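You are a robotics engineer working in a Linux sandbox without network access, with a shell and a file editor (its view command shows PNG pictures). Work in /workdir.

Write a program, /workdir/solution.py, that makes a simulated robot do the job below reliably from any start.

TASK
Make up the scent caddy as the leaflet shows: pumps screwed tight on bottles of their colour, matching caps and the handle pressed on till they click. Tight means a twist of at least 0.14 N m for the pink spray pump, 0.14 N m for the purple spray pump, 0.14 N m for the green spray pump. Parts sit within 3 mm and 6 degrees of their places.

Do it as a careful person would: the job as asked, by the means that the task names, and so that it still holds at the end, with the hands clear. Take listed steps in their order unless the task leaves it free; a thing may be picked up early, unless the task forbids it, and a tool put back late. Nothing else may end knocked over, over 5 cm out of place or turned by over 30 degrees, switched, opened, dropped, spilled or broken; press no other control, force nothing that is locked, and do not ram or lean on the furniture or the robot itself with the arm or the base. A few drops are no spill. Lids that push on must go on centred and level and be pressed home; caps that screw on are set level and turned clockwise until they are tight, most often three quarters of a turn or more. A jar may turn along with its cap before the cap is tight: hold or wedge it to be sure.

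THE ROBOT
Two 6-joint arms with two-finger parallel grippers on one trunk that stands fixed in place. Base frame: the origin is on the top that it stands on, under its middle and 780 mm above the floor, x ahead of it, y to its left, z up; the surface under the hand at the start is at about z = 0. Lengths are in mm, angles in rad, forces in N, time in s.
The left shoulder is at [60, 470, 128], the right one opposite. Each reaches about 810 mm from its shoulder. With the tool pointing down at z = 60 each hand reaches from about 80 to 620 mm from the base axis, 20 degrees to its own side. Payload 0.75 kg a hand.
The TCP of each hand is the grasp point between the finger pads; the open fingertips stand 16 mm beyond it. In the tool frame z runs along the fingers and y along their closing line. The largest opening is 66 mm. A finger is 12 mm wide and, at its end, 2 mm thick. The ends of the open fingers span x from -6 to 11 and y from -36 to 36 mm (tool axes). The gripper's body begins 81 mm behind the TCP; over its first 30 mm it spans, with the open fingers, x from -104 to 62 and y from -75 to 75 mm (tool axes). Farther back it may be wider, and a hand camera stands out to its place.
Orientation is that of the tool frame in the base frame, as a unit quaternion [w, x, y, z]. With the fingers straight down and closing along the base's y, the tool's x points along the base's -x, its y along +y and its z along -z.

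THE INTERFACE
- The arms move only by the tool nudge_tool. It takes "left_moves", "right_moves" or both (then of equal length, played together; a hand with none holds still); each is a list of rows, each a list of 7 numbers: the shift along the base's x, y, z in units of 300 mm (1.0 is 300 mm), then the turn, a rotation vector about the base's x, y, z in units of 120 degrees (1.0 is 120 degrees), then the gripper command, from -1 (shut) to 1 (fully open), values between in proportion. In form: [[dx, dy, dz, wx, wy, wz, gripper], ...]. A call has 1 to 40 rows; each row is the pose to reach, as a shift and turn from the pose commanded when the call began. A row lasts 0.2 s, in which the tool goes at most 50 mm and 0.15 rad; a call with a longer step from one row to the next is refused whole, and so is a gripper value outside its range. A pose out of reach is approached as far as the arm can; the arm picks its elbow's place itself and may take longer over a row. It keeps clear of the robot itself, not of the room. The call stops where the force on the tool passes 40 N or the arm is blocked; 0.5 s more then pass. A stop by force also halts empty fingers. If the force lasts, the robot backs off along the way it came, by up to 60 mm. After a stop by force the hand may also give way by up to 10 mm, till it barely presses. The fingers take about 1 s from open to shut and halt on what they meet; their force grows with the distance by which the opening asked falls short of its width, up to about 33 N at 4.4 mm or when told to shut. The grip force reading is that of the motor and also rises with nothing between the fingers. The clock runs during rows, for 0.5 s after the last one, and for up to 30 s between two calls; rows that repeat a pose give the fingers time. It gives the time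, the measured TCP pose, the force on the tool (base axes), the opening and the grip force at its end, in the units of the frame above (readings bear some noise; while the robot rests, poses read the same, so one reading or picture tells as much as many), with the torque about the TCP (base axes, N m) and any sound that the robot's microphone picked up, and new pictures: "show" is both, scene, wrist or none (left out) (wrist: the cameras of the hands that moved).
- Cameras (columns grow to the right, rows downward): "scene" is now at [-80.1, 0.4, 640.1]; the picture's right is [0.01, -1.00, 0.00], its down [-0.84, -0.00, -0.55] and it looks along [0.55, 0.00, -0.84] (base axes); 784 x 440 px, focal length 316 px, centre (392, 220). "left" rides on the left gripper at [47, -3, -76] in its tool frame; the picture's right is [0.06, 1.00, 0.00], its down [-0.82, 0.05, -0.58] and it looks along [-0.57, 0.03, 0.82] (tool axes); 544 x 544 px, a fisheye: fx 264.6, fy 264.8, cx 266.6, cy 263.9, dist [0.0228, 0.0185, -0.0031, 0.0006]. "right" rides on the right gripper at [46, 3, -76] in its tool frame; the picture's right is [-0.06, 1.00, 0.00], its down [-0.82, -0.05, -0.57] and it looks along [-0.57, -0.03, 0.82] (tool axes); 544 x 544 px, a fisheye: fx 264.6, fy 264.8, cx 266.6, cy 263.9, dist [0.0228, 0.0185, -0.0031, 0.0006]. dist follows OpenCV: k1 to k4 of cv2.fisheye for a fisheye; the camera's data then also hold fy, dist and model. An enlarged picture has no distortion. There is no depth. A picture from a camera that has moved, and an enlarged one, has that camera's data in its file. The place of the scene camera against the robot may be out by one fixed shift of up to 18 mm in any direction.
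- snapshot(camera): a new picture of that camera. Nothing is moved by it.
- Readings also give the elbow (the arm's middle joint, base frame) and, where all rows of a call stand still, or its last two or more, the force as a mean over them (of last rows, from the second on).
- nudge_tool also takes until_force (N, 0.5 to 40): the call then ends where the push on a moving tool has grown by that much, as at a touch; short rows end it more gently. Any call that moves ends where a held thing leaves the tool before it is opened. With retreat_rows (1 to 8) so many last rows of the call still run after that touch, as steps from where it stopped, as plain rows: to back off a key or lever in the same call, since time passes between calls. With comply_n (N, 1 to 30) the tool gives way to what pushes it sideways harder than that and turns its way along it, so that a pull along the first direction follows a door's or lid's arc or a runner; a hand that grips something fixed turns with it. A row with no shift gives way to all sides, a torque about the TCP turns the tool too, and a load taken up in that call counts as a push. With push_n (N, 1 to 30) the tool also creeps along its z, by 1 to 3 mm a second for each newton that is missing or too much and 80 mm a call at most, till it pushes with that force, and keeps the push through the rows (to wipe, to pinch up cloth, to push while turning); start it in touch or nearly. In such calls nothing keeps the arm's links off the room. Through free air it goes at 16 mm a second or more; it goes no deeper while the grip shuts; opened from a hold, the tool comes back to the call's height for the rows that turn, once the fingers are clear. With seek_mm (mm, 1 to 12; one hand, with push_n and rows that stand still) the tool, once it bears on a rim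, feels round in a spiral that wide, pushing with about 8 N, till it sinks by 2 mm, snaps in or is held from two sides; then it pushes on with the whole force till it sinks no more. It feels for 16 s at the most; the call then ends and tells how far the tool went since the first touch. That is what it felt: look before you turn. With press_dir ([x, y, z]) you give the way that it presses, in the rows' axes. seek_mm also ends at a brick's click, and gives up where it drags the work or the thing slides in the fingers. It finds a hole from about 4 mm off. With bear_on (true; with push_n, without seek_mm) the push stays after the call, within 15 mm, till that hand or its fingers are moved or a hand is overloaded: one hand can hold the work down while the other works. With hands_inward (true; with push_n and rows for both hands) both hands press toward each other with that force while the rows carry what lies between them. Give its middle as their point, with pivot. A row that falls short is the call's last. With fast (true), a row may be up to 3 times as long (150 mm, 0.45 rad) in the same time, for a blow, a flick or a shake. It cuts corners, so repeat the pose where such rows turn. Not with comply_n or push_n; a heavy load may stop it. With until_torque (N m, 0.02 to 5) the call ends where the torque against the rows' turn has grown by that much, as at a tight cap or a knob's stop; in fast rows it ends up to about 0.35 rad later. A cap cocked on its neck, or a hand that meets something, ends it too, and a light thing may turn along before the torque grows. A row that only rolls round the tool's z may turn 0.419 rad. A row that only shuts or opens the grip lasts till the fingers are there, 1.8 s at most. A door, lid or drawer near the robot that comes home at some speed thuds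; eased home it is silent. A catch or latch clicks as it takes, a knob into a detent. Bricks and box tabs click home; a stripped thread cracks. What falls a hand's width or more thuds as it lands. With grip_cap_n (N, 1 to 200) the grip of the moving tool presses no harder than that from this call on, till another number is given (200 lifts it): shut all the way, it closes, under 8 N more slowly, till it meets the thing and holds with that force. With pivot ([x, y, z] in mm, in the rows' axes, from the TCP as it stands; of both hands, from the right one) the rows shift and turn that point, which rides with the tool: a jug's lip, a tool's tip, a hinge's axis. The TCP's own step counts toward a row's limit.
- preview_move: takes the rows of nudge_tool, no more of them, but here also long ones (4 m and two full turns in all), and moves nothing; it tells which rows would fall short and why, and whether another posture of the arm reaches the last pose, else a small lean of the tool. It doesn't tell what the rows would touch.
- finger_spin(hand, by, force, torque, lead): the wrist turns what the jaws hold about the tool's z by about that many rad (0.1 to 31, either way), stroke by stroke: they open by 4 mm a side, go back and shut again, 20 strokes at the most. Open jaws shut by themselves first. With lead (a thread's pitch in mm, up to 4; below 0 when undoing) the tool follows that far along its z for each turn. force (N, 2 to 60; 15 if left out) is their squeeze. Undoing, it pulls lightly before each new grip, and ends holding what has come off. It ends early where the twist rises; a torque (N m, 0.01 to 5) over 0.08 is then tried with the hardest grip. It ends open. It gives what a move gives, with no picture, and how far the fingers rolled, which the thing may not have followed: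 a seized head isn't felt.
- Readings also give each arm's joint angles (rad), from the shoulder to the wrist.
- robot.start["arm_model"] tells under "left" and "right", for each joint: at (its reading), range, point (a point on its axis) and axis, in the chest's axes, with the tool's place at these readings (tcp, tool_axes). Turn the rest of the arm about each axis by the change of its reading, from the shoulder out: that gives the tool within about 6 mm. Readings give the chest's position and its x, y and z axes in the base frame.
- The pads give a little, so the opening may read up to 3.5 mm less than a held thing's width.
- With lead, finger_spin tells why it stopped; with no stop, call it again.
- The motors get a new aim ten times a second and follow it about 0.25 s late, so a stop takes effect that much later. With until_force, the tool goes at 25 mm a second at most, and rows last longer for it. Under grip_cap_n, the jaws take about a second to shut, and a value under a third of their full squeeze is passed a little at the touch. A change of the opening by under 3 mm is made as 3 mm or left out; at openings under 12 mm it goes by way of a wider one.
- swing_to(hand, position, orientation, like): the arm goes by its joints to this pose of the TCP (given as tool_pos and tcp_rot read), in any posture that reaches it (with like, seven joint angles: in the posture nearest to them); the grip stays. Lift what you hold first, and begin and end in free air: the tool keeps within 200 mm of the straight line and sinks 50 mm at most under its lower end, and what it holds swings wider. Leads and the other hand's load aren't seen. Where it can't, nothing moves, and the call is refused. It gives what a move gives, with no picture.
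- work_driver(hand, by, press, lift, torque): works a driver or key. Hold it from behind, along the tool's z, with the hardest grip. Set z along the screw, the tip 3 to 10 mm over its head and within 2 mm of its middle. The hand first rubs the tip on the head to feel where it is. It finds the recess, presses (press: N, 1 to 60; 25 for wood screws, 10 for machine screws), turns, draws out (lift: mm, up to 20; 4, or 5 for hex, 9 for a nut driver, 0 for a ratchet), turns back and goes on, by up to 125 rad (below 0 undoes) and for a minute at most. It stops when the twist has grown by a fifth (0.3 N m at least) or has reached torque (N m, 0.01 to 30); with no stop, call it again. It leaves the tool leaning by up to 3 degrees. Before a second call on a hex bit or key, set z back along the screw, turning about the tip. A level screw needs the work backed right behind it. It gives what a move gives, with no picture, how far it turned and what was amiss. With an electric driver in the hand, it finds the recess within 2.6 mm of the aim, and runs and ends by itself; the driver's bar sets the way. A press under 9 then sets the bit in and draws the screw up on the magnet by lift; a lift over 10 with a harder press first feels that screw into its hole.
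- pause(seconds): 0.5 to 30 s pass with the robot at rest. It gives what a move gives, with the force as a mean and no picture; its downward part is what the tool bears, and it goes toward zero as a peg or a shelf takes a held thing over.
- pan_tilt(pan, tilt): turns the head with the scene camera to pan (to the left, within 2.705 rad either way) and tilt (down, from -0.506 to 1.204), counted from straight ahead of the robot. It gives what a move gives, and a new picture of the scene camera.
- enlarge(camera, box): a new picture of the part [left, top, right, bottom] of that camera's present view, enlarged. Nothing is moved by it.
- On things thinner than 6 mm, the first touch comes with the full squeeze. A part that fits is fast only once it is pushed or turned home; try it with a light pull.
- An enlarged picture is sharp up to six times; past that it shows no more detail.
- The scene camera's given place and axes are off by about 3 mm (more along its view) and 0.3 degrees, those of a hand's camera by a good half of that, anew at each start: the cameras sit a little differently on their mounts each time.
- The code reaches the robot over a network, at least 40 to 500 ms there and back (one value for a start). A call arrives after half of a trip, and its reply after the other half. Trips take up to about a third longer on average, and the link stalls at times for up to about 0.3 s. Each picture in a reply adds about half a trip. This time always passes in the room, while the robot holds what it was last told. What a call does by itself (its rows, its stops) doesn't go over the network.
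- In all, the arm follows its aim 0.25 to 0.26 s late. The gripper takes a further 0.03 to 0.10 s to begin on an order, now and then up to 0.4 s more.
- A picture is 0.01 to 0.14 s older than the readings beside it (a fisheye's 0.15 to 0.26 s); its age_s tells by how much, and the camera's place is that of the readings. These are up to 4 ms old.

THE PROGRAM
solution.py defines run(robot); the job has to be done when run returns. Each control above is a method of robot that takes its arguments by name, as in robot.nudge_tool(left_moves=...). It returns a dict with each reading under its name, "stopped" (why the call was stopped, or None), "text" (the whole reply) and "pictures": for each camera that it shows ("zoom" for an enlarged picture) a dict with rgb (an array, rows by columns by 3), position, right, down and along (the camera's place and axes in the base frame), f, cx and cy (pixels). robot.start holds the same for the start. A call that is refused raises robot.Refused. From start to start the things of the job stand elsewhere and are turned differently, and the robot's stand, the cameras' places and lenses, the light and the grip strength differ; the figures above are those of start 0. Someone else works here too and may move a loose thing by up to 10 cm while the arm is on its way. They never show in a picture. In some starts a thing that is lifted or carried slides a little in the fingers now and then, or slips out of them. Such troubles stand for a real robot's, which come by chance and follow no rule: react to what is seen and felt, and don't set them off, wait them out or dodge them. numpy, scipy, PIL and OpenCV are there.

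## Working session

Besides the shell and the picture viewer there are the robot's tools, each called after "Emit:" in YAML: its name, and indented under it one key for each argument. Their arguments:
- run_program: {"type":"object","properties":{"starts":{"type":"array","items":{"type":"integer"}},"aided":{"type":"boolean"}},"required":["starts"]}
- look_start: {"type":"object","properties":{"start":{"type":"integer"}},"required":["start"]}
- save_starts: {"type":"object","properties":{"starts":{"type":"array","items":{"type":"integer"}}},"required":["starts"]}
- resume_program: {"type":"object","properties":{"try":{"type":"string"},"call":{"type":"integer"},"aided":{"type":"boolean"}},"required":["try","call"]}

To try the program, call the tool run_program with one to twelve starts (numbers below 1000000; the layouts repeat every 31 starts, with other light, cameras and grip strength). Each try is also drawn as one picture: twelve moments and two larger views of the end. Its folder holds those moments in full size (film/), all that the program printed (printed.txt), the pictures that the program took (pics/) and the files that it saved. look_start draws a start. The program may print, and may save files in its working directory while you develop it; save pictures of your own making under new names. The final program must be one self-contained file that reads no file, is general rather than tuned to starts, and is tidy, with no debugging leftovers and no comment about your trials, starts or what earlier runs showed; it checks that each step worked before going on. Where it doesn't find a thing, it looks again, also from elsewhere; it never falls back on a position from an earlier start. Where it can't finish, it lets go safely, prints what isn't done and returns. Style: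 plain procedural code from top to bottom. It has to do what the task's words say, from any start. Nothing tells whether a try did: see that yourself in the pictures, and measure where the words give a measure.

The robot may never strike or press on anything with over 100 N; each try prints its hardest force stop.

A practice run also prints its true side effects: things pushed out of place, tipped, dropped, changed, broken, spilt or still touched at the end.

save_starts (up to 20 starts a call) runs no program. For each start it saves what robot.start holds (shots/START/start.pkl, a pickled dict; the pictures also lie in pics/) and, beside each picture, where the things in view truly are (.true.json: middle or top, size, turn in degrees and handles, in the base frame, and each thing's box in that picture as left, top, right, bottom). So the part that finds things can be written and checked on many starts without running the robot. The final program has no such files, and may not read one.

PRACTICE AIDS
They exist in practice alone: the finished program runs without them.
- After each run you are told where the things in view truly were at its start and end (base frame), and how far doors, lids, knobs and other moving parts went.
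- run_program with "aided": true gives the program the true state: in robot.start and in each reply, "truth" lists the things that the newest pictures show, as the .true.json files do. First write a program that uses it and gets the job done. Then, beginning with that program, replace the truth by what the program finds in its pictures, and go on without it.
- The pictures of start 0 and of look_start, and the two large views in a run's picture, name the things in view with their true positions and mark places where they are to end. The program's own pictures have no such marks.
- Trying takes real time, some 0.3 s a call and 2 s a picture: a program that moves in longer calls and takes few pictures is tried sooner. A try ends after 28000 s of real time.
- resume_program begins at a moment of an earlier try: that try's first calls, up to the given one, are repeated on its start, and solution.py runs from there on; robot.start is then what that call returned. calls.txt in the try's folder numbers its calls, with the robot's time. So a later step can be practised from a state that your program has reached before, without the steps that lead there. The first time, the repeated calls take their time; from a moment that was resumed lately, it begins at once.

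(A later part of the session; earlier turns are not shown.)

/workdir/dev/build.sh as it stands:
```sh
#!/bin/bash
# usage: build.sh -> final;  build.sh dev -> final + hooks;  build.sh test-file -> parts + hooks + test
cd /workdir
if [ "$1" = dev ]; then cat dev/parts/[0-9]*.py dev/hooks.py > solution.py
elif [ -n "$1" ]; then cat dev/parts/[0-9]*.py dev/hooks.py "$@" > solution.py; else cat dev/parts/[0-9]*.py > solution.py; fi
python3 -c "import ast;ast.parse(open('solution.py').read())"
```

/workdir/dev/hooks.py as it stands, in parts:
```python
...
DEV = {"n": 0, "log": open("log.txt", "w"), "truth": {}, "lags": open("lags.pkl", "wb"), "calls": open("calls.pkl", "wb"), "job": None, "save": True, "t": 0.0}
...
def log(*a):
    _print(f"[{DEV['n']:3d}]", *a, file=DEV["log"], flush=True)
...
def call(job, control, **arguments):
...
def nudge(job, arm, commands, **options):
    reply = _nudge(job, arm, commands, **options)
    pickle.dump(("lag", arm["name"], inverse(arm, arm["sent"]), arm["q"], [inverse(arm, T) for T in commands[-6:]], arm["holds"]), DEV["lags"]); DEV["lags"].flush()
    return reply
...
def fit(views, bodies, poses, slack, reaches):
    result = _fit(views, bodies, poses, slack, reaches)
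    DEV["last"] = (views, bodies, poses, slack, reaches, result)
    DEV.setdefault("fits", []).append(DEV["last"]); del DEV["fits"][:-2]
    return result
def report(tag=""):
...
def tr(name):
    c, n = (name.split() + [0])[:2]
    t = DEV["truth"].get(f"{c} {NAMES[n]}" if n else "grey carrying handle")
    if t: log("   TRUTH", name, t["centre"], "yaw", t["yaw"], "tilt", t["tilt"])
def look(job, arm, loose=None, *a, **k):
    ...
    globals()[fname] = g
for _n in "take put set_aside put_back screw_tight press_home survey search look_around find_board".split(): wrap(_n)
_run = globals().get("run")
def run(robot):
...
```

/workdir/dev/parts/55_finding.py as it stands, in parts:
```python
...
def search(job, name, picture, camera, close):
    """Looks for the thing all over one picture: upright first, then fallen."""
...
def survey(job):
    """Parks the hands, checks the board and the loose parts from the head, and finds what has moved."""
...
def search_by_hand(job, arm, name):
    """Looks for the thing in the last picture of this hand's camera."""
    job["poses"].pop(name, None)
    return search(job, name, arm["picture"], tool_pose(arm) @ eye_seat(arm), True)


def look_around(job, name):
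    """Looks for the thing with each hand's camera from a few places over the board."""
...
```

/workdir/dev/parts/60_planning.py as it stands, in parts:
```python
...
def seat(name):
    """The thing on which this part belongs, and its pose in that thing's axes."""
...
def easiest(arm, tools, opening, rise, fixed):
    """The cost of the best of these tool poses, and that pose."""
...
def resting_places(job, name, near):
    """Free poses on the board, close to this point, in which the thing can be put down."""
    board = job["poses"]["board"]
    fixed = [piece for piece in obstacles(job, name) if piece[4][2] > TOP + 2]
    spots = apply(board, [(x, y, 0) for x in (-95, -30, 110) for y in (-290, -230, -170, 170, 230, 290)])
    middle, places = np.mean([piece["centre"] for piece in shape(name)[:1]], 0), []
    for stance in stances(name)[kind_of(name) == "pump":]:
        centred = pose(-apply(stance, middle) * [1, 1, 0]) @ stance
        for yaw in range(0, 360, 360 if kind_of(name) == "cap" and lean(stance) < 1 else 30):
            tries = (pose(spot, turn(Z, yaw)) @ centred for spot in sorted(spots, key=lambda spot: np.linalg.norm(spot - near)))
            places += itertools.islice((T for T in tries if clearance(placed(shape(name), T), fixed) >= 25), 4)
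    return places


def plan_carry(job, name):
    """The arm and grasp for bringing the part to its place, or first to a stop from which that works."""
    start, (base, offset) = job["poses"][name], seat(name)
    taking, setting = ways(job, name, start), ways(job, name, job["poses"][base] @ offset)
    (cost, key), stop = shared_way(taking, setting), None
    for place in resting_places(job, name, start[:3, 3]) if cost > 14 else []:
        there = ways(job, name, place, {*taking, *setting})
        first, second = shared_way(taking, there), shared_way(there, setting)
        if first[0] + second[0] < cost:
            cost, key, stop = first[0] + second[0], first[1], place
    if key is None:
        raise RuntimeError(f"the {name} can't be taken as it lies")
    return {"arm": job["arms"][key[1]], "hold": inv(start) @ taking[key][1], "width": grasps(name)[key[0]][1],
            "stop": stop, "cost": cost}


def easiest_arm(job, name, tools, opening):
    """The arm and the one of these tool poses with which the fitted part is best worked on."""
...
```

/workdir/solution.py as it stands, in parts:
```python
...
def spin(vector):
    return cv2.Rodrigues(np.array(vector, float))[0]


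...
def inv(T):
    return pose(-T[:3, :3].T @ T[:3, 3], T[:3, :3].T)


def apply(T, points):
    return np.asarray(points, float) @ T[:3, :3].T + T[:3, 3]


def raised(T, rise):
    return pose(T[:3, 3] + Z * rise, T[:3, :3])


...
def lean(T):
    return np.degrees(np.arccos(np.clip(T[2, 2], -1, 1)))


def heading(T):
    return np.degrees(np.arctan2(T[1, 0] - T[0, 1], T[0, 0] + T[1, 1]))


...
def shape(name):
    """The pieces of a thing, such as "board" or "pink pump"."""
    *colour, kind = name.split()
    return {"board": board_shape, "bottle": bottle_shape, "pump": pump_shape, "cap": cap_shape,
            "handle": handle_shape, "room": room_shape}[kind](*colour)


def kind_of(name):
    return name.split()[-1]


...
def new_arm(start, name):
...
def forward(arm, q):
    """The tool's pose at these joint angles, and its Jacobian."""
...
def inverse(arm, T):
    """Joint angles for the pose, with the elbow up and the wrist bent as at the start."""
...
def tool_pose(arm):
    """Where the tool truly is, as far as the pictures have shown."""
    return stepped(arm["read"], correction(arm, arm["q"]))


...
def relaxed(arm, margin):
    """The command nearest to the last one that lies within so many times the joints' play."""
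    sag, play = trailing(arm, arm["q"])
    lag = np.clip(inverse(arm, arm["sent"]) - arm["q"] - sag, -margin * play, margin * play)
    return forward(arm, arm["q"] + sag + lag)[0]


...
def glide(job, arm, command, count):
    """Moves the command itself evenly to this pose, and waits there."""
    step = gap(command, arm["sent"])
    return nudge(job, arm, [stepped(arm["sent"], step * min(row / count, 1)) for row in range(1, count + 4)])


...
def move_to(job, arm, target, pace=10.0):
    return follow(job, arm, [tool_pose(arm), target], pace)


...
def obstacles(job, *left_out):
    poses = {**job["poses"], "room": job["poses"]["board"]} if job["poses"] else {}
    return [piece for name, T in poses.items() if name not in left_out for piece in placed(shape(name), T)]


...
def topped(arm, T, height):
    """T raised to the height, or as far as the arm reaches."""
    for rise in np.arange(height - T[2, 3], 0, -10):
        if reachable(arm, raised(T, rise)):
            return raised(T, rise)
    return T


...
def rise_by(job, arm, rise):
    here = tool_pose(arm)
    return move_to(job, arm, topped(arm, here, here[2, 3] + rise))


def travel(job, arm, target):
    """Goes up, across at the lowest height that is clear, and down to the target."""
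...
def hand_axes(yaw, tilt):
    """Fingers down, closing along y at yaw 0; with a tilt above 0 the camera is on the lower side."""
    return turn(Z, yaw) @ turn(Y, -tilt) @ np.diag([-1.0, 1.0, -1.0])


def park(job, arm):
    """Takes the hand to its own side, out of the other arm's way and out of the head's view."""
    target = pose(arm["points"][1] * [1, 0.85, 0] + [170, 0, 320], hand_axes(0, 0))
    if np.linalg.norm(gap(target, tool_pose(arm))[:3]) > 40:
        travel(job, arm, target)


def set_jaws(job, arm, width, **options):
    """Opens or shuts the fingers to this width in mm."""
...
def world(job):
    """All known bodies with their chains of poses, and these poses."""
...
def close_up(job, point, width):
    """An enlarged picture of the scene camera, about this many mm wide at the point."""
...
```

```bash
cd /workdir && cp -r dev/parts dev/parts_v1 && cat > dev/parts/00_head.py <<'EOF'
"""Makes up the scent caddy: bottles, pumps, caps and handle, in the leaflet's order.

All things are found and followed by fitting their shapes to the edges in the cameras' pictures.
Lengths are in mm; a pose is a 4 x 4 matrix in the base frame.
"""
import functools
import itertools

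import cv2
import numpy as np
from scipy.spatial import ConvexHull
from scipy.spatial.transform import Rotation

X, Y, Z = np.eye(3)

# The leaflet: where each colour goes along the holder, and the order of the parts.
POCKETS = {"pink": 62.0, "purple": 0.0, "green": -62.0}
PARTS = ["green bottle", "purple bottle", "pink bottle", "pink pump", "purple pump", "green pump",
         "pink cap", "purple cap", "green cap", "handle"]
TIGHT = 0.23         # twist in N m beyond the wrist's friction: the 0.14 asked for, and a margin

# The things' sizes and colours.
BOARD = np.array([320.0, 740.0])
TOP = 9.0            # the board's top
RACK = 85.0          # the rack's top
PEG = 101.0          # the handle's pegs from the holder's middle
BODY = 80.0          # a bottle's shoulder above its foot
SCREWED = 81.5       # a tight collar above the bottle's foot
PITCH = 3.0          # of the bottles' thread
TUBE = 66.0          # the dip tube below the collar
CAP = 26.0           # the height of a cap
GRIP = 143.0         # the handle's grip above its sockets
ANCHOR = {"bottle": (0, 0, 85), "pump": (0, 0, 8), "cap": (0, 0, 13), "handle": (0, PEG, 10)}   # points that show
HUES = {"green": (100, 32), "purple": (277, 38), "pink": (340, 25)}   # middle and half width
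WOOD = np.array([212.0, 165.0, 108.0])

# The robot.
JOINTS = [0, 1, 3, 4, 5, 6]                          # those of the seven readings that move
STIFFNESS = np.array([43, 265, 227, 10, 37, 10.4])   # of the joints, in N m per rad
SEAT = np.array([2, 2, 2, 0.005, 0.005, 0.005])      # how far a hand camera may sit off, in mm and rad
WRIST = 200.0        # from the wrist to the TCP
STRETCH = 594.0      # the farthest that the wrist is sent from the shoulder
OPENING = 66.0       # of the fingers, at the most
FINGER = [(-5, 0, 16), (9, 0, 16), (-5, 3, 16), (9, 3, 16), (-28, 0, -55), (28, 0, -55),
          (-28, 30, -48), (28, 30, -48), (-20, 30, -81), (20, 30, -81), (-20, 0, -81), (20, 0, -81)]

# How far a thing may be from where it is expected, in mm and degrees.
LOOSE = [4, 4, 0.3, 0.3, 0.3, 6]    # at rest
SLIP = [3, 1.5, 3, 1.5, 5, 2]       # in the hand, in the tool's axes
PLACED = [2, 2, 3, 3, 3, 4]         # just let go

# Handling.
SPARE = 22.0         # by how much the fingers open beyond what they take
LIFT = {"bottle": 65, "pump": 100, "cap": 55, "handle": 50}   # room needed above a grasp
STAGES = {           # heights above its place at which a part is checked, and how far off it may be there
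    "bottle": [(52, 6), (36, 2.5), (17, 9), (-2, 9)],
    "pump": [(100, 6), (81, 2.5), (60, 9), (36, 9), (15, 2.5), (4, 9), (-2, 9)],
    "cap": [(45, 6), (29, 2), (13, 9), (5, 9), (-1, 9)],
    "handle": [(38, 6), (22, 2), (7, 9), (-1, 9)],
    "aside": [(25, 9), (10, 9), (-1, 9)]}
EOF
cat > dev/parts/70_skills.py <<'EOF'


# ---------------------------------------------------------------- taking and placing

def aim(job, arm, base, offset):
    """The tool's pose with what it holds, or else the tool itself, at this offset from the base thing."""
    T = job["poses"][base] @ offset
    return T @ inv(arm["in_hand"]) if arm["holds"] else T


def miss(job, arm, base, offset, rise=0):
    """How far the fingertips, or the points of their load that go in next, are beside and above their aim."""
    tips = [10 * Z]
    if arm["holds"]:
        leading = {"bottle": [23 * Y, -23 * Y], "pump": [-TUBE * Z * (rise > TUBE)], "cap": [0 * Z],
                   "handle": [PEG * Y, -PEG * Y]}
        tips = apply(arm["in_hand"], leading[kind_of(arm["holds"])])
    off = apply(tool_pose(arm), tips) - apply(aim(job, arm, base, offset), tips)
    return np.linalg.norm(off[:, :2], axis=1).max(), off[:, 2].max()


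def lost_hold(arm):
    return bool(arm["holds"]) and arm["width"] < arm["held width"] - 6


def come_down(job, arm, base, offset, stages, loose=None, spot=None, exact=False):
    """Lowers the tool to its aim stage by stage, looking at each and starting it anew if it is off.

    With exact, the last height counts too. Tells whether it got there without meeting anything.
    """
    for rise, allowed in stages:
        allowance = 0
        for attempt in range(4):
            heights = [rise + allowance + 10] * (attempt > 0) + [rise + allowance]
            if not all(move_to(job, arm, raised(aim(job, arm, base, offset), height)) for height in heights):
                return False
            if lost_hold(arm) or not look(job, arm, loose, spot):
                return False
            beside, above = miss(job, arm, base, offset, rise)
            if arm["force"][2] > 10 and above > max(rise, 0) + 3.5:
                return False
            level = not exact or rise > 0 or abs(above - rise) < 3
            if beside < allowed and level:
                break
            allowance += 0 if level else 0.7 * (rise - above)
    return True


def ease_off(job, arm):
    """Takes the command back to where the tool is, so that it presses no more."""
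    glide(job, arm, relaxed(arm, 1), 6)


def take(job, name, plan):
    """Grips the thing and lifts it; tells whether it is in the hand."""
    arm, hold, poses = plan["arm"], plan["hold"], job["poses"]
    set_jaws(job, arm, plan["width"] + SPARE)
    travel(job, arm, raised(poses[name] @ hold, 70))
    if not look(job, arm, {name: LOOSE}):
        search_by_hand(job, arm, name)
        return False
    if not come_down(job, arm, name, hold, [(40, 6), (20, 3), (0, 3)], {name: LOOSE}, exact=True):
        ease_off(job, arm)
        return False
    set_jaws(job, arm, 0, grip_cap_n=15 if kind_of(name) == "cap" else 200)
    stood = poses.pop(name)
    arm.update({"holds": name, "held width": plan["width"], "in_hand": inv(tool_pose(arm)) @ stood})
    if abs(arm["width"] - plan["width"]) < 5 and rise_by(job, arm, 85 if kind_of(name) == "pump" else 40):
        if not lost_hold(arm) and look(job, arm):
            return True
    put_back(job, arm, stood)
    return False


def release(job, arm, expected):
    """Opens the fingers and backs off upward; tells whether the thing is then seen about where expected."""
    name, arm["holds"] = arm["holds"], None
    job["poses"][name] = expected
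    ease_off(job, arm)
    set_jaws(job, arm, arm["held width"] + SPARE)
    rise_by(job, arm, 60)
    return look(job, arm, {name: PLACED}, apply(expected, ANCHOR[kind_of(name)]))


def put_back(job, arm, stood):
    """Lowers what may still be in the fingers to where it stood, and lets go."""
    if not lost_hold(arm):
        move_to(job, arm, stood @ inv(arm["in_hand"]))
    release(job, arm, stood)


def put(job, arm, base, places, stages):
    """Sets what the hand holds into the easiest of these poses and lets go; tells whether it is seen there.

    What won't go in stays in the hand.
    """
    kind, above = kind_of(arm["holds"]), stages[0][0] + 18
    for _ in range(3):
        tools = [twin @ inv(arm["in_hand"]) for T in places for twin in twins(T, kind)]
        _, tool = easiest(arm, tools, arm["held width"] + SPARE, stages[0][0], obstacles(job))
        if tool is None:
            return False
        goal = tool @ arm["in_hand"]
        offset, spot = inv(job["poses"][base]) @ goal, apply(goal, Z * (60 if kind == "bottle" else 20))
        arrived = (travel(job, arm, raised(tool, above)) and not lost_hold(arm) and look(job, arm, spot=spot)
                   and come_down(job, arm, base, offset, stages, spot=spot) and miss(job, arm, base, offset)[1] < 4)
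        if arrived or lost_hold(arm):
            return release(job, arm, goal)
        ease_off(job, arm)
        move_to(job, arm, topped(arm, tool_pose(arm), tool[2, 3] + above))
    return False


def set_aside(job, arm):
    """Puts what the hand holds down on the board, wherever that is easiest."""
    put(job, arm, "board", resting_places(job, arm["holds"], tool_pose(arm)[:3, 3]), STAGES["aside"])


def carry(job, name):
    """Takes the part toward its place, by a stop where it needs a new grasp; tells whether it was seen to land."""
    plan, (base, offset) = plan_carry(job, name), seat(name)
    arm = plan["arm"]
    if not take(job, name, plan):
        return False
    if plan["stop"] is None:
        landed = put(job, arm, base, [job["poses"][base] @ offset], STAGES[kind_of(name)])
    else:
        landed = put(job, arm, "board", [plan["stop"]], STAGES["aside"])
    if arm["holds"]:
        set_aside(job, arm)
    if arm["holds"]:
        raise RuntimeError(f"the {name} could not be put down")
    return landed


def in_place(job, name):
    """Whether the part was last seen sitting in its place."""
    (base, offset), kind = seat(name), kind_of(name)
    T = inv(job["poses"][base] @ offset) @ job["poses"][name]
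    period = {"bottle": 360, "handle": 180}.get(kind, 1)
    turned = abs((heading(T) + period / 2) % period - period / 2)
    lowest, leeway = {"pump": (-11, 9), "cap": (-3.5, 6)}.get(kind, (-3.5, 4))
    return np.linalg.norm(T[:2, 3]) < 3.5 and lowest < T[2, 3] < 3.5 and lean(T) < leeway and turned < 5


def bring(job, name):
    """Gets the part into its place, beginning again from where it is whenever something goes wrong."""
    for _ in range(10):
        survey(job)
        if name not in job["poses"]:
            look_around(job, name)
        if in_place(job, name) or carry(job, name) and in_place(job, name):
            job["fitted"].append(name)
            return
    raise RuntimeError(f"the {name} would not go into its place")


# ---------------------------------------------------------------- screwing and pressing

def roll(job, arm, angle, sink=0.0, **options):
    """Rolls the tool clockwise, seen from above, while it sinks by so many mm."""
    count = int(abs(angle) / (0.15 if angle > 0 else 0.35)) + 2
    parts = np.minimum(np.arange(1, count + 3) / count, 1)
    nudge(job, arm, [arm["sent"] @ pose(Z * sink * t, spin(Z * angle * t)) for t in parts], **options)


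def rolled(arm):
    """The wrist's angle, counted clockwise."""
    return arm["q"][5] * np.sign(arm["axes"][5] @ arm["tcp"][:3, 2])


def twist(job, arm):
    """The mean torque with which the wrist turns clockwise."""
    readings = []
    for _ in range(5):
        call(job, "pause", seconds=0.5)
        readings.append(-arm["moment"] @ arm["read"][:3, 2])
    return np.mean(readings)


def stroke(job, arm, friction):
    """Turns the gripped collar as far as the wrist goes, in small steps where it resists; tells whether it is tight.

    That is when it takes the full twist, or when the fingers keep slipping not far short of it.
    """
    felt = [0]
    while rolled(arm) < 2.6 and len(felt) < 25:
        if felt[-1] < 0.08:
            angle = 2.6 - rolled(arm)
            roll(job, arm, angle, angle * PITCH / (2 * np.pi), until_torque=0.08)
        roll(job, arm, 0.09)
        felt.append(twist(job, arm) - friction)
        if felt[-1] >= TIGHT or min(felt[-6:]) >= 0.75 * TIGHT:
            return True
    return False


def turn_till_tight(job, arm, height):
    """Turns the collar stroke by stroke, with the tool kept at this height; tells whether it got tight."""
    for _ in range(6):
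        roll(job, arm, -2.75 - rolled(arm), np.clip(tool_pose(arm)[2, 3] - height - 1, -4, 4))
        roll(job, arm, 0.1)
        friction = twist(job, arm)
        set_jaws(job, arm, 0, grip_cap_n=200)
        gripped = abs(arm["width"] - 25.5) < 4
        tight = gripped and stroke(job, arm, friction)
        set_jaws(job, arm, 42)
        if tight or not gripped:
            break
    return tight


def screw_tight(job, name):
    """Screws the pump down on its bottle, which the pocket keeps from turning."""
    poses, bottle = job["poses"], seat(name)[0]
    for attempt in range(3):
        collar = poses[bottle][:3, 3] + SCREWED * Z
        arm, tool = easiest_arm(job, name, twins(pose(collar + 25 * Z, hand_axes(0, 0))), 42)
        set_jaws(job, arm, 42)
        travel(job, arm, raised(tool, 54))
        spot, stages, tight = collar + 20 * Z, [(34, 5), (17, 2), (0, 2)], False
        offset = inv(poses[bottle]) @ tool
        if look(job, arm, spot=spot) and come_down(job, arm, bottle, offset, stages, spot=spot, exact=True):
            tight = turn_till_tight(job, arm, tool[2, 3])
            poses[name] = poses[bottle] @ pose(SCREWED * Z)
        ease_off(job, arm)
        rise_by(job, arm, 50)
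        seen = look(job, arm, {name: [1, 1, 5, 2, 2, 1]}, spot)
        if seen and tight and poses[name][2, 3] < collar[2] + 1.5 + attempt and in_place(job, name):
            return
    raise RuntimeError(f"the {name} did not get tight")


def push_down(job, arm):
    """Pushes straight down with the fingertips, harder step by step, till a click is heard."""
    clicks, start, tip = job["clicks"], inverse(arm, arm["sent"]), 16 * arm["read"][:3, 2]
    per_newton = forward(arm, arm["q"])[1].T @ np.r_[-Z, np.cross(tip, -Z)] / 1000 / STIFFNESS
    lowest = tool_pose(arm)[2, 3] - 12
    for force in range(4, 48, 3):
        stopped = glide(job, arm, forward(arm, start + force * per_newton)[0], 3)["stopped"]
        if job["clicks"] > clicks or stopped or np.linalg.norm(arm["force"]) > 35 or tool_pose(arm)[2, 3] < lowest:
            break
    ease_off(job, arm)


def press_home(job, name, clicks):
    """Presses the cap or the handle on with shut fingers till there are more clicks than so many."""
    poses, height = job["poses"], GRIP + 7 if name == "handle" else CAP
    for _ in range(3):
        if job["clicks"] > clicks:
            break
        spot = apply(poses[name], height * Z)
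        tools = [T @ pose(rotation=hand_axes(0, tilt)) @ pose([-8 if tilt else -2, 0, -16])
                 for T in twins(pose(spot)) for tilt in ((20, 30) if name == "handle" else (0,))]
        arm, tool = easiest_arm(job, name, tools, 0)
        set_jaws(job, arm, 0, grip_cap_n=200)
        travel(job, arm, raised(tool, 40))
        offset, stages = inv(poses[name]) @ tool, [(24, 5), (12, 2), (1, 3)]
        if look(job, arm, spot=spot) and come_down(job, arm, name, offset, stages, spot=spot):
            push_down(job, arm)
        rise_by(job, arm, 45)
        look(job, arm, {name: PLACED}, spot)
    if job["clicks"] == clicks or not in_place(job, name):
        raise RuntimeError(f"the {name} did not click home")
EOF
cat > dev/parts/90_run.py <<'EOF'


# ---------------------------------------------------------------- the job

def let_go(job):
    """Puts down whatever is held and takes the hands clear."""
    for arm in job["arms"].values():
        ease_off(job, arm)
        if arm["holds"]:
            set_aside(job, arm)
        if arm["holds"]:
            release(job, arm, tool_pose(arm) @ arm["in_hand"])
        park(job, arm)


def still_there(job, names):
    """Those of the fitted parts that the head's camera shows where they were left."""
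    view = close_up(job, apply(job["poses"]["board"], 100 * Z), 420)
    result = fit([(view, ["head"])], *world(job), {"head": [2, 2, 1, 0.05, 0.05, 0.1]}, (8, 6, 3, 3))
    return [name for name in names if result["share"][name] > 0.35]


def run(robot):
    job = {"robot": robot, "arms": {side: new_arm(robot.start, side) for side in ("left", "right")},
           "poses": {}, "fitted": [], "clicks": 0}
    done = []
    try:
        survey(job)
        for arm in job["arms"].values():
            look(job, arm, reaches=(40, 30, 20, 12, 6, 3, 3))
        for name in PARTS:
            clicks = job["clicks"]
            bring(job, name)
            if kind_of(name) == "pump":
                screw_tight(job, name)
            elif kind_of(name) != "bottle":
                press_home(job, name, clicks)
            done.append(name)
    except (RuntimeError, robot.Refused) as trouble:
        print("Stopped:", trouble)
    let_go(job)
    done = still_there(job, done) if done else []
    undone = [name for name in PARTS if name not in done]
    print("Not done: " + ", ".join(undone) if undone else "The caddy is made up.")
EOF
python3 - <<'EOF'
import re
p='/workdir/dev/parts/55_finding.py'; s=open(p).read()
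s=re.sub(r' *globals\(\)\.get\("log".*\n','',s); open(p,'w').write(s)
p='/workdir/dev/parts/60_planning.py'; s=open(p).read()
s=s.replace('''np.mean([piece["centre"] for piece in shape(name)[:1]], 0), []''','''shape(name)[0]["centre"], []''')
s=s.replace('''    spots = apply(board, [(x, y, 0) for x in (-95, -30, 110) for y in (-290, -230, -170, 170, 230, 290)])
''','''    spots = apply(board, [(x, y, 0) for x in (-95, -30, 110) for y in (-290, -230, -170, 170, 230, 290)])
    spots = sorted(spots, key=lambda spot: np.linalg.norm(spot - near))
''').replace('''for spot in sorted(spots, key=lambda spot: np.linalg.norm(spot - near)))''','''for spot in spots)''')
s=s.replace('''"stop": stop, "cost": cost}''','''"stop": stop}''')
open(p,'w').write(s)
p='/workdir/dev/hooks.py'; s=open(p).read()
s=s.replace('''_run = globals().get("run")''','''_miss, _in_place, _twist, _plan, _confirm, _still = miss, in_place, twist, plan_carry, confirm, still_there
def miss(job, arm, base, offset, rise=0):
    r = _miss(job, arm, base, offset, rise); log(f"   miss rise {rise} beside {r[0]:.1f} above {r[1]:.1f} Fz {arm['force'][2]:.1f}"); return r
def in_place(job, name):
    r = _in_place(job, name); base, offset = seat(name); T = inv(job["poses"][base] @ offset) @ job["poses"][name]
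    log("   place", name, T[:3, 3], f"lean {lean(T):.1f} heading {heading(T):.1f}", r); return r
def twist(job, arm):
    r = _twist(job, arm); log(f"   twist {r:.3f} q6 {rolled(arm):.2f} z {tool_pose(arm)[2, 3]:.1f}"); return r
def plan_carry(job, name):
    p = _plan(job, name); T = job["poses"][name] @ p["hold"]
    log("PLAN", name, p["arm"]["name"], "at", job["poses"][name][:3, 3], f"lean {lean(job['poses'][name]):.0f} tool tilt {180 - lean(T):.0f}", "stop", p["stop"] is not None and p["stop"][:3, 3]); return p
def confirm(job, name, options, view=None):
    r = _confirm(job, name, options, view)
    if options: log("   confirm", name, len(options), r, (job["poses"][name][:3, 3], round(lean(job["poses"][name])), round(heading(job["poses"][name]))) if r else ""); tr(name)
    return r
def still_there(job, names):
    r = _still(job, names); res = DEV["last"][-1]; DEV["save"] = True; report("final")
    log("FINAL", {n: (round(float(res["share"][n]), 2), int(res["points"][n])) for n in names}); return r
_run = globals().get("run")''')
s=s.replace('"take put set_aside put_back screw_tight','"take put set_aside put_back turn_till_tight screw_tight')
open(p,'w').write(s)
EOF
cat > dev/sm <<'EOF'
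#!/usr/bin/env python3
# usage: sm RUN... : short summary of dev runs
import sys,re,glob
import numpy as np
for pat in sys.argv[1:]:
  for d in sorted(glob.glob(f'/workdir/runs/{pat}*')):
    L=open(d+'/log.txt').read().split('\n'); print('==',d.split('/')[-1])
    for i,l in enumerate(L):
        l=re.sub(r' +',' ',l)
        if re.search(r'PRINT|CRASH|Error|UNSEEN|text:|< (take|put|turn_till_tight|find_board) .*False|> (put_back|set_aside|look_around)',l) and 'torque grew' not in l: print(l[:200])
        elif '> search' in l and any('> take' in x for x in L[:i]): print(l)
    M=[l for l in L if 'miss rise' in l]
    tw=[];last=None
    for l in L:
        if ' twist ' in l and 'q6' in l:
            v=float(l.split('twist')[1].split()[0]); q=float(l.split('q6')[1].split()[0])
            if q<-2.55: fr=v
            else: last=round(v-fr,2)
        if '< turn_till_tight' in l: tw.append(last)
    F=[l for l in L if 'FINAL' in l]
    print('takes',sum('> take' in l for l in L),'puts',sum('> put ' in l for l in L),'retries',sum(1 for a,b in zip(M,M[1:]) if a.split('rise')[1].split()[0]==b.split('rise')[1].split()[0]!='0'),
      'twist',tw,
      'snapF',[round(float(re.search(r'F \[([^\]]*)\]',l).group(1).split()[2])) for l in L if "'heard'" in l and 'snap' in l and ' F [' in l],
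      'other',[re.search("'heard': '([^']*)",l).group(1) for l in L if "'heard'" in l and 'snap' not in l],
      'final',min(map(float,re.findall(r'\(([\d.]+),',F[0]))) if F else None, 'calls',L[-2][:5])
EOF
dev/build.sh dev && python3 -m pyflakes solution.py 2>/dev/null | head; python3 -c "import solution" ; rm -f log.txt lags.pkl calls.pkl; awk 'length>120{print FILENAME": "FNR": "length}' dev/parts/*.py
```

```text
dev/parts/20_vision.py: 180: 122
dev/parts/55_finding.py: 93: 122
dev/parts/55_finding.py: 182: 121
```

Emit:
run_program:
  starts: [1,13,14,7]
  aided: true

```text
start 1: the program ran to its end; ended at 758 s after 547 calls; force stops 0; side effects: none; picture: runs/022_start1/film.png
truly, at the start (base frame, mm): pink scent bottle middle [305.0, 225.0, 57.0], turned -90.0 degrees; purple scent bottle middle [305.0, 150.0, 57.0], turned -90.0 degrees; green scent bottle middle [305.0, 300.0, 57.0], turned -90.0 degrees; pink spray pump middle [385.0, -327.0, 71.0], turned -90.0 degrees; purple spray pump middle [385.0, -265.0, 71.0], turned -90.0 degrees; green spray pump middle [385.0, -203.0, 71.0], turned -90.0 degrees; pink dust cap middle [236.0, -419.0, 12.0], turned 2.0 degrees; purple dust cap middle [315.0, -389.0, 22.0], turned 129.0 degrees; green dust cap middle [290.0, -203.0, 22.0], turned -90.0 degrees; grey carrying handle middle [420.0, 225.0, 84.0], turned -90.0 degrees; white bottle holder middle [335.0, -20.0, 31.0], turned -90.0 degrees; scent sprayer board middle [345.0, -20.0, 43.0], turned -90.0 degrees; leaflet middle [630.0, 150.0, 133.0], turned -90.0 degrees; spray head middle [624.0, -415.0, 111.0], turned 152.0 degrees; bunch of keys middle [207.0, -444.0, 4.0], turned -90.0 degrees; heat dial middle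 [674.0, -214.0, 101.0], turned to 0.0 degrees (shut 0.0, open 270.0)
truly, at the end (base frame, mm): pink scent bottle middle [335.0, 42.0, 61.0], turned -92.0 degrees; purple scent bottle middle [407.0, -21.0, 26.0], turned -149.0 degrees; green scent bottle middle [334.0, -82.0, 61.0], turned -90.0 degrees; pink spray pump middle [335.0, 42.0, 80.0], turned -100.0 degrees; purple spray pump middle [417.0, -38.0, 26.0], turned -149.0 degrees; green spray pump middle [385.0, -203.0, 71.0], turned -90.0 degrees; pink dust cap middle [236.0, -419.0, 12.0], turned 2.0 degrees; purple dust cap middle [315.0, -389.0, 22.0], turned 129.0 degrees; green dust cap middle [290.0, -203.0, 22.0], turned -90.0 degrees; grey carrying handle middle [420.0, 225.0, 84.0], turned -90.0 degrees; bunch of keys middle [207.0, -444.0, 4.0], turned -90.0 degrees; left brass key middle [200.0, -468.0, 2.0], turned to -60.0 degrees (shut -60.0, open 60.0); right brass key middle [231.0, -481.0, 2.0], turned to -60.0 degrees (shut -60.0, open 60.0); folded blue jersey middle [405.0, -648.0, 93.0], turned -91.0 degrees; folded brown cloth middle [427.0, -675.0, 119.0], its own corners [[293.0, -564.0, 117.0], [295.0, -570.0, 119.0], [299.0, -571.0, 121.0], [306.0, -567.0, 122.0]], 27% lying open; folded teal batik headscarf middle [429.0, -684.0, 126.0], its own corners [[308.0, -580.0, 125.0], [309.0, -586.0, 126.0], [314.0, -586.0, 128.0], [320.0, -583.0, 129.0]], 27% lying open
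truly, parts that move: heat dial turns from 0 (shut) to 270 (open) degrees: 0 at the start, 0 to 0 on the way, 0 at the end; right brass key turns from -60 (shut) to 60 (open) degrees: -60 at the start, -60 to -60 on the way, -60 at the end; left brass key turns from -60 (shut) to 60 (open) degrees: -60 at the start, -60 to -60 on the way, -60 at the end; spray trigger turns from 0 (shut) to 20 (open) degrees: -0 at the start, -0 to -0 on the way, -0 at the end

start 13: the program ran to its end; ended at 1129 s after 839 calls; force stops 0; side effects: none; picture: runs/022_start13/film.png
truly, at the start (base frame, mm): pink scent bottle middle [305.0, 275.0, 57.0], turned -90.0 degrees; purple scent bottle middle [305.0, 200.0, 57.0], turned -90.0 degrees; green scent bottle middle [305.0, 350.0, 57.0], turned -90.0 degrees; pink spray pump middle [385.0, -277.0, 71.0], turned -90.0 degrees; purple spray pump middle [385.0, -215.0, 71.0], turned -90.0 degrees; green spray pump middle [385.0, -153.0, 71.0], turned -90.0 degrees; pink dust cap middle [303.0, -332.0, 22.0], turned 92.0 degrees; purple dust cap middle [290.0, -215.0, 22.0], turned -90.0 degrees; green dust cap middle [290.0, -153.0, 22.0], turned -90.0 degrees; grey carrying handle middle [420.0, 275.0, 84.0], turned -90.0 degrees; white bottle holder middle [335.0, 30.0, 31.0], turned -90.0 degrees; scent sprayer board middle [345.0, 30.0, 43.0], turned -90.0 degrees; leaflet middle [630.0, 200.0, 133.0], turned -90.0 degrees; heat dial middle [674.0, -164.0, 101.0], turned to 0.0 degrees (shut 0.0, open 270.0); bunch of keys middle [207.0, -394.0, 4.0], turned -90.0 degrees; spray head middle [624.0, -365.0, 111.0], turned 152.0 degrees
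truly, at the end (base frame, mm): pink scent bottle middle [336.0, 93.0, 61.0], turned -90.0 degrees; purple scent bottle middle [336.0, 30.0, 61.0], turned -90.0 degrees; green scent bottle middle [335.0, -31.0, 61.0], turned -90.0 degrees; pink spray pump middle [336.0, 93.0, 80.0], turned -9.0 degrees; purple spray pump middle [336.0, 30.0, 80.0], turned -98.0 degrees; green spray pump middle [335.0, -31.0, 80.0], turned -44.0 degrees; pink dust cap middle [336.0, 93.0, 125.0], turned -146.0 degrees; purple dust cap middle [336.0, 30.0, 125.0], turned -5.0 degrees; green dust cap middle [335.0, -31.0, 125.0], turned -8.0 degrees; grey carrying handle middle [335.0, 30.0, 114.0], turned -90.0 degrees; bunch of keys middle [207.0, -394.0, 4.0], turned -90.0 degrees; right brass key middle [231.0, -431.0, 2.0], turned to -60.0 degrees (shut -60.0, open 60.0); left brass key middle [200.0, -418.0, 2.0], turned to -60.0 degrees (shut -60.0, open 60.0); folded blue jersey middle [405.0, -598.0, 93.0], turned -91.0 degrees; folded brown cloth middle [427.0, -625.0, 119.0], its own corners [[293.0, -514.0, 117.0], [295.0, -520.0, 119.0], [299.0, -521.0, 121.0], [306.0, -517.0, 122.0]], 27% lying open; folded teal batik headscarf middle [429.0, -634.0, 126.0], its own corners [[308.0, -530.0, 125.0], [309.0, -536.0, 126.0], [314.0, -536.0, 128.0], [320.0, -533.0, 129.0]], 27% lying open
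truly, parts that move: heat dial turns from 0 (shut) to 270 (open) degrees: 0 at the start, 0 to 0 on the way, 0 at the end; left brass key turns from -60 (shut) to 60 (open) degrees: -60 at the start, -60 to -60 on the way, -60 at the end; right brass key turns from -60 (shut) to 60 (open) degrees: -60 at the start, -60 to -60 on the way, -60 at the end; spray trigger turns from 0 (shut) to 20 (open) degrees: -0 at the start, -0 to -0 on the way, -0 at the end

start 14: the program ran to its end; ended at 1301 s after 859 calls; force stops 0; side effects: none; picture: runs/022_start14/film.png
truly, at the start (base frame, mm): pink scent bottle middle [305.0, 225.0, 57.0], turned -90.0 degrees; purple scent bottle middle [305.0, 150.0, 57.0], turned -90.0 degrees; green scent bottle middle [305.0, 300.0, 57.0], turned -90.0 degrees; pink spray pump middle [385.0, -327.0, 71.0], turned -90.0 degrees; purple spray pump middle [385.0, -265.0, 71.0], turned -90.0 degrees; green spray pump middle [385.0, -203.0, 71.0], turned -90.0 degrees; pink dust cap middle [229.0, -415.0, 12.0], turned 180.0 degrees; purple dust cap middle [291.0, -430.0, 13.0], turned -165.0 degrees; green dust cap middle [290.0, -203.0, 22.0], turned -90.0 degrees; grey carrying handle middle [420.0, 225.0, 84.0], turned -90.0 degrees; white bottle holder middle [335.0, -20.0, 31.0], turned -90.0 degrees; scent sprayer board middle [345.0, -20.0, 43.0], turned -90.0 degrees; leaflet middle [630.0, 150.0, 133.0], turned -90.0 degrees; spray head middle [624.0, -415.0, 111.0], turned 152.0 degrees; bunch of keys middle [208.0, -444.0, 4.0], turned -90.0 degrees; heat dial middle [674.0, -213.0, 101.0], turned to 0.0 degrees (shut 0.0, open 270.0)
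truly, at the end (base frame, mm): pink scent bottle middle [335.0, 41.0, 61.0], turned -90.0 degrees; purple scent bottle middle [336.0, -20.0, 61.0], turned -90.0 degrees; green scent bottle middle [336.0, -82.0, 61.0], turned -90.0 degrees; pink spray pump middle [335.0, 41.0, 80.0], turned -100.0 degrees; purple spray pump middle [336.0, -20.0, 80.0], turned -103.0 degrees; green spray pump middle [336.0, -82.0, 80.0], turned -29.0 degrees; pink dust cap middle [335.0, 41.0, 125.0], turned -54.0 degrees; purple dust cap middle [336.0, -20.0, 125.0], turned -20.0 degrees; green dust cap middle [336.0, -82.0, 125.0], turned -79.0 degrees; grey carrying handle middle [335.0, -21.0, 114.0], turned -90.0 degrees; bunch of keys middle [207.0, -444.0, 4.0], turned -90.0 degrees; left brass key middle [200.0, -469.0, 2.0], turned to -60.0 degrees (shut -60.0, open 60.0); right brass key middle [231.0, -481.0, 2.0], turned to -60.0 degrees (shut -60.0, open 60.0); folded blue jersey middle [405.0, -648.0, 93.0], turned -91.0 degrees; folded brown cloth middle [427.0, -675.0, 119.0], its own corners [[293.0, -564.0, 117.0], [295.0, -570.0, 119.0], [299.0, -571.0, 121.0], [306.0, -567.0, 122.0]], 27% lying open; folded teal batik headscarf middle [429.0, -684.0, 126.0], its own corners [[309.0, -580.0, 125.0], [310.0, -586.0, 126.0], [314.0, -586.0, 128.0], [320.0, -583.0, 129.0]], 27% lying open
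truly, parts that move: heat dial turns from 0 (shut) to 270 (open) degrees: 0 at the start, 0 to 0 on the way, 0 at the end; right brass key turns from -60 (shut) to 60 (open) degrees: -60 at the start, -60 to -60 on the way, -60 at the end; left brass key turns from -60 (shut) to 60 (open) degrees: -60 at the start, -60 to -60 on the way, -60 at the end; spray trigger turns from 0 (shut) to 20 (open) degrees: -0 at the start, -0 to -0 on the way, -0 at the end

start 7: the program ran to its end; ended at 987 s after 665 calls; force stops 0; side effects: none; picture: runs/022_start7/film.png
truly, at the start (base frame, mm): pink scent bottle middle [305.0, 225.0, 57.0], turned -90.0 degrees; purple scent bottle middle [305.0, 150.0, 57.0], turned -90.0 degrees; green scent bottle middle [305.0, 300.0, 57.0], turned -90.0 degrees; pink spray pump middle [385.0, -327.0, 71.0], turned -90.0 degrees; purple spray pump middle [385.0, -265.0, 71.0], turned -90.0 degrees; green spray pump middle [385.0, -203.0, 71.0], turned -90.0 degrees; pink dust cap middle [290.0, -327.0, 22.0], turned -90.0 degrees; purple dust cap middle [290.0, -265.0, 22.0], turned -90.0 degrees; green dust cap middle [290.0, -203.0, 22.0], turned -90.0 degrees; grey carrying handle middle [420.0, 225.0, 84.0], turned -90.0 degrees; white bottle holder middle [335.0, -20.0, 31.0], turned -90.0 degrees; scent sprayer board middle [345.0, -20.0, 43.0], turned -90.0 degrees; leaflet middle [630.0, 150.0, 133.0], turned -90.0 degrees; bunch of keys middle [207.0, -444.0, 4.0], turned -90.0 degrees; left brass key middle [200.0, -468.0, 2.0], turned to -60.0 degrees (shut -60.0, open 60.0); heat dial middle [674.0, -214.0, 101.0], turned to 0.0 degrees (shut 0.0, open 270.0)
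truly, at the end (base frame, mm): pink scent bottle middle [336.0, 42.0, 61.0], turned -90.0 degrees; purple scent bottle middle [336.0, -20.0, 61.0], turned -90.0 degrees; green scent bottle middle [335.0, -83.0, 61.0], turned -90.0 degrees; pink spray pump middle [336.0, 42.0, 80.0], turned -96.0 degrees; purple spray pump middle [336.0, -20.0, 80.0], turned -98.0 degrees; green spray pump middle [335.0, -83.0, 80.0], turned -104.0 degrees; pink dust cap middle [336.0, 42.0, 125.0], turned 53.0 degrees; purple dust cap middle [336.0, -20.0, 126.0], turned -7.0 degrees; green dust cap middle [290.0, -203.0, 22.0], turned -90.0 degrees; grey carrying handle middle [420.0, 225.0, 84.0], turned -90.0 degrees; bunch of keys middle [207.0, -444.0, 4.0], turned -90.0 degrees; left brass key middle [200.0, -468.0, 2.0], turned to -60.0 degrees (shut -60.0, open 60.0); right brass key middle [231.0, -481.0, 2.0], turned to -60.0 degrees (shut -60.0, open 60.0); folded blue jersey middle [405.0, -648.0, 93.0], turned -91.0 degrees; folded brown cloth middle [427.0, -675.0, 119.0], its own corners [[293.0, -564.0, 117.0], [295.0, -570.0, 119.0], [299.0, -571.0, 121.0], [306.0, -567.0, 122.0]], 27% lying open; folded teal batik headscarf middle [429.0, -684.0, 126.0], its own corners [[308.0, -580.0, 125.0], [309.0, -586.0, 126.0], [314.0, -586.0, 128.0], [320.0, -583.0, 129.0]], 27% lying open
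truly, parts that move: left brass key turns from -60 (shut) to 60 (open) degrees: -60 at the start, -60 to -60 on the way, -60 at the end; heat dial turns from 0 (shut) to 270 (open) degrees: 0 at the start, 0 to 0 on the way, 0 at the end; right brass key turns from -60 (shut) to 60 (open) degrees: -60 at the start, -60 to -60 on the way, -60 at the end; spray trigger turns from 0 (shut) to 20 (open) degrees: -0 at the start, -0 to -0 on the way, -0 at the end
```

```bash
cd /workdir; dev/sm 022
```

```text
== 022_start1
[477] UNSEEN ['purple pump']
[503] < turn_till_tight right False t=691 cpu=0
[507] UNSEEN ['purple pump']
[538] < turn_till_tight right False t=736 cpu=0
[542] UNSEEN ['purple pump']
[542] PRINT Stopped: the purple pump did not get tight
[547] PRINT Not done: purple bottle, purple pump, green pump, pink cap, purple cap, green cap, handle
takes 5 puts 5 retries 6 twist [0.27, 0.24, 0.24, 0.24] snapF [] other [] final 0.04 calls [547]
== 022_start13
[839] PRINT The caddy is made up.
takes 10 puts 10 retries 8 twist [0.24, 0.24, 0.25] snapF [15, 21, 16, 11] other [] final 0.39 calls [839]
== 022_start14
[859] PRINT The caddy is made up.
takes 11 puts 11 retries 4 twist [0.23, 0.28, 0.31] snapF [18, 18, 23, 19] other [] final 0.44 calls [859]
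== 022_start7
[661] PRINT Stopped: the purple cap is out of reach
[665] PRINT Not done: purple cap, green cap, handle
takes 8 puts 8 retries 1 twist [0.28, 0.29, 0.36] snapF [20] other [] final 0.36 calls [665]
```

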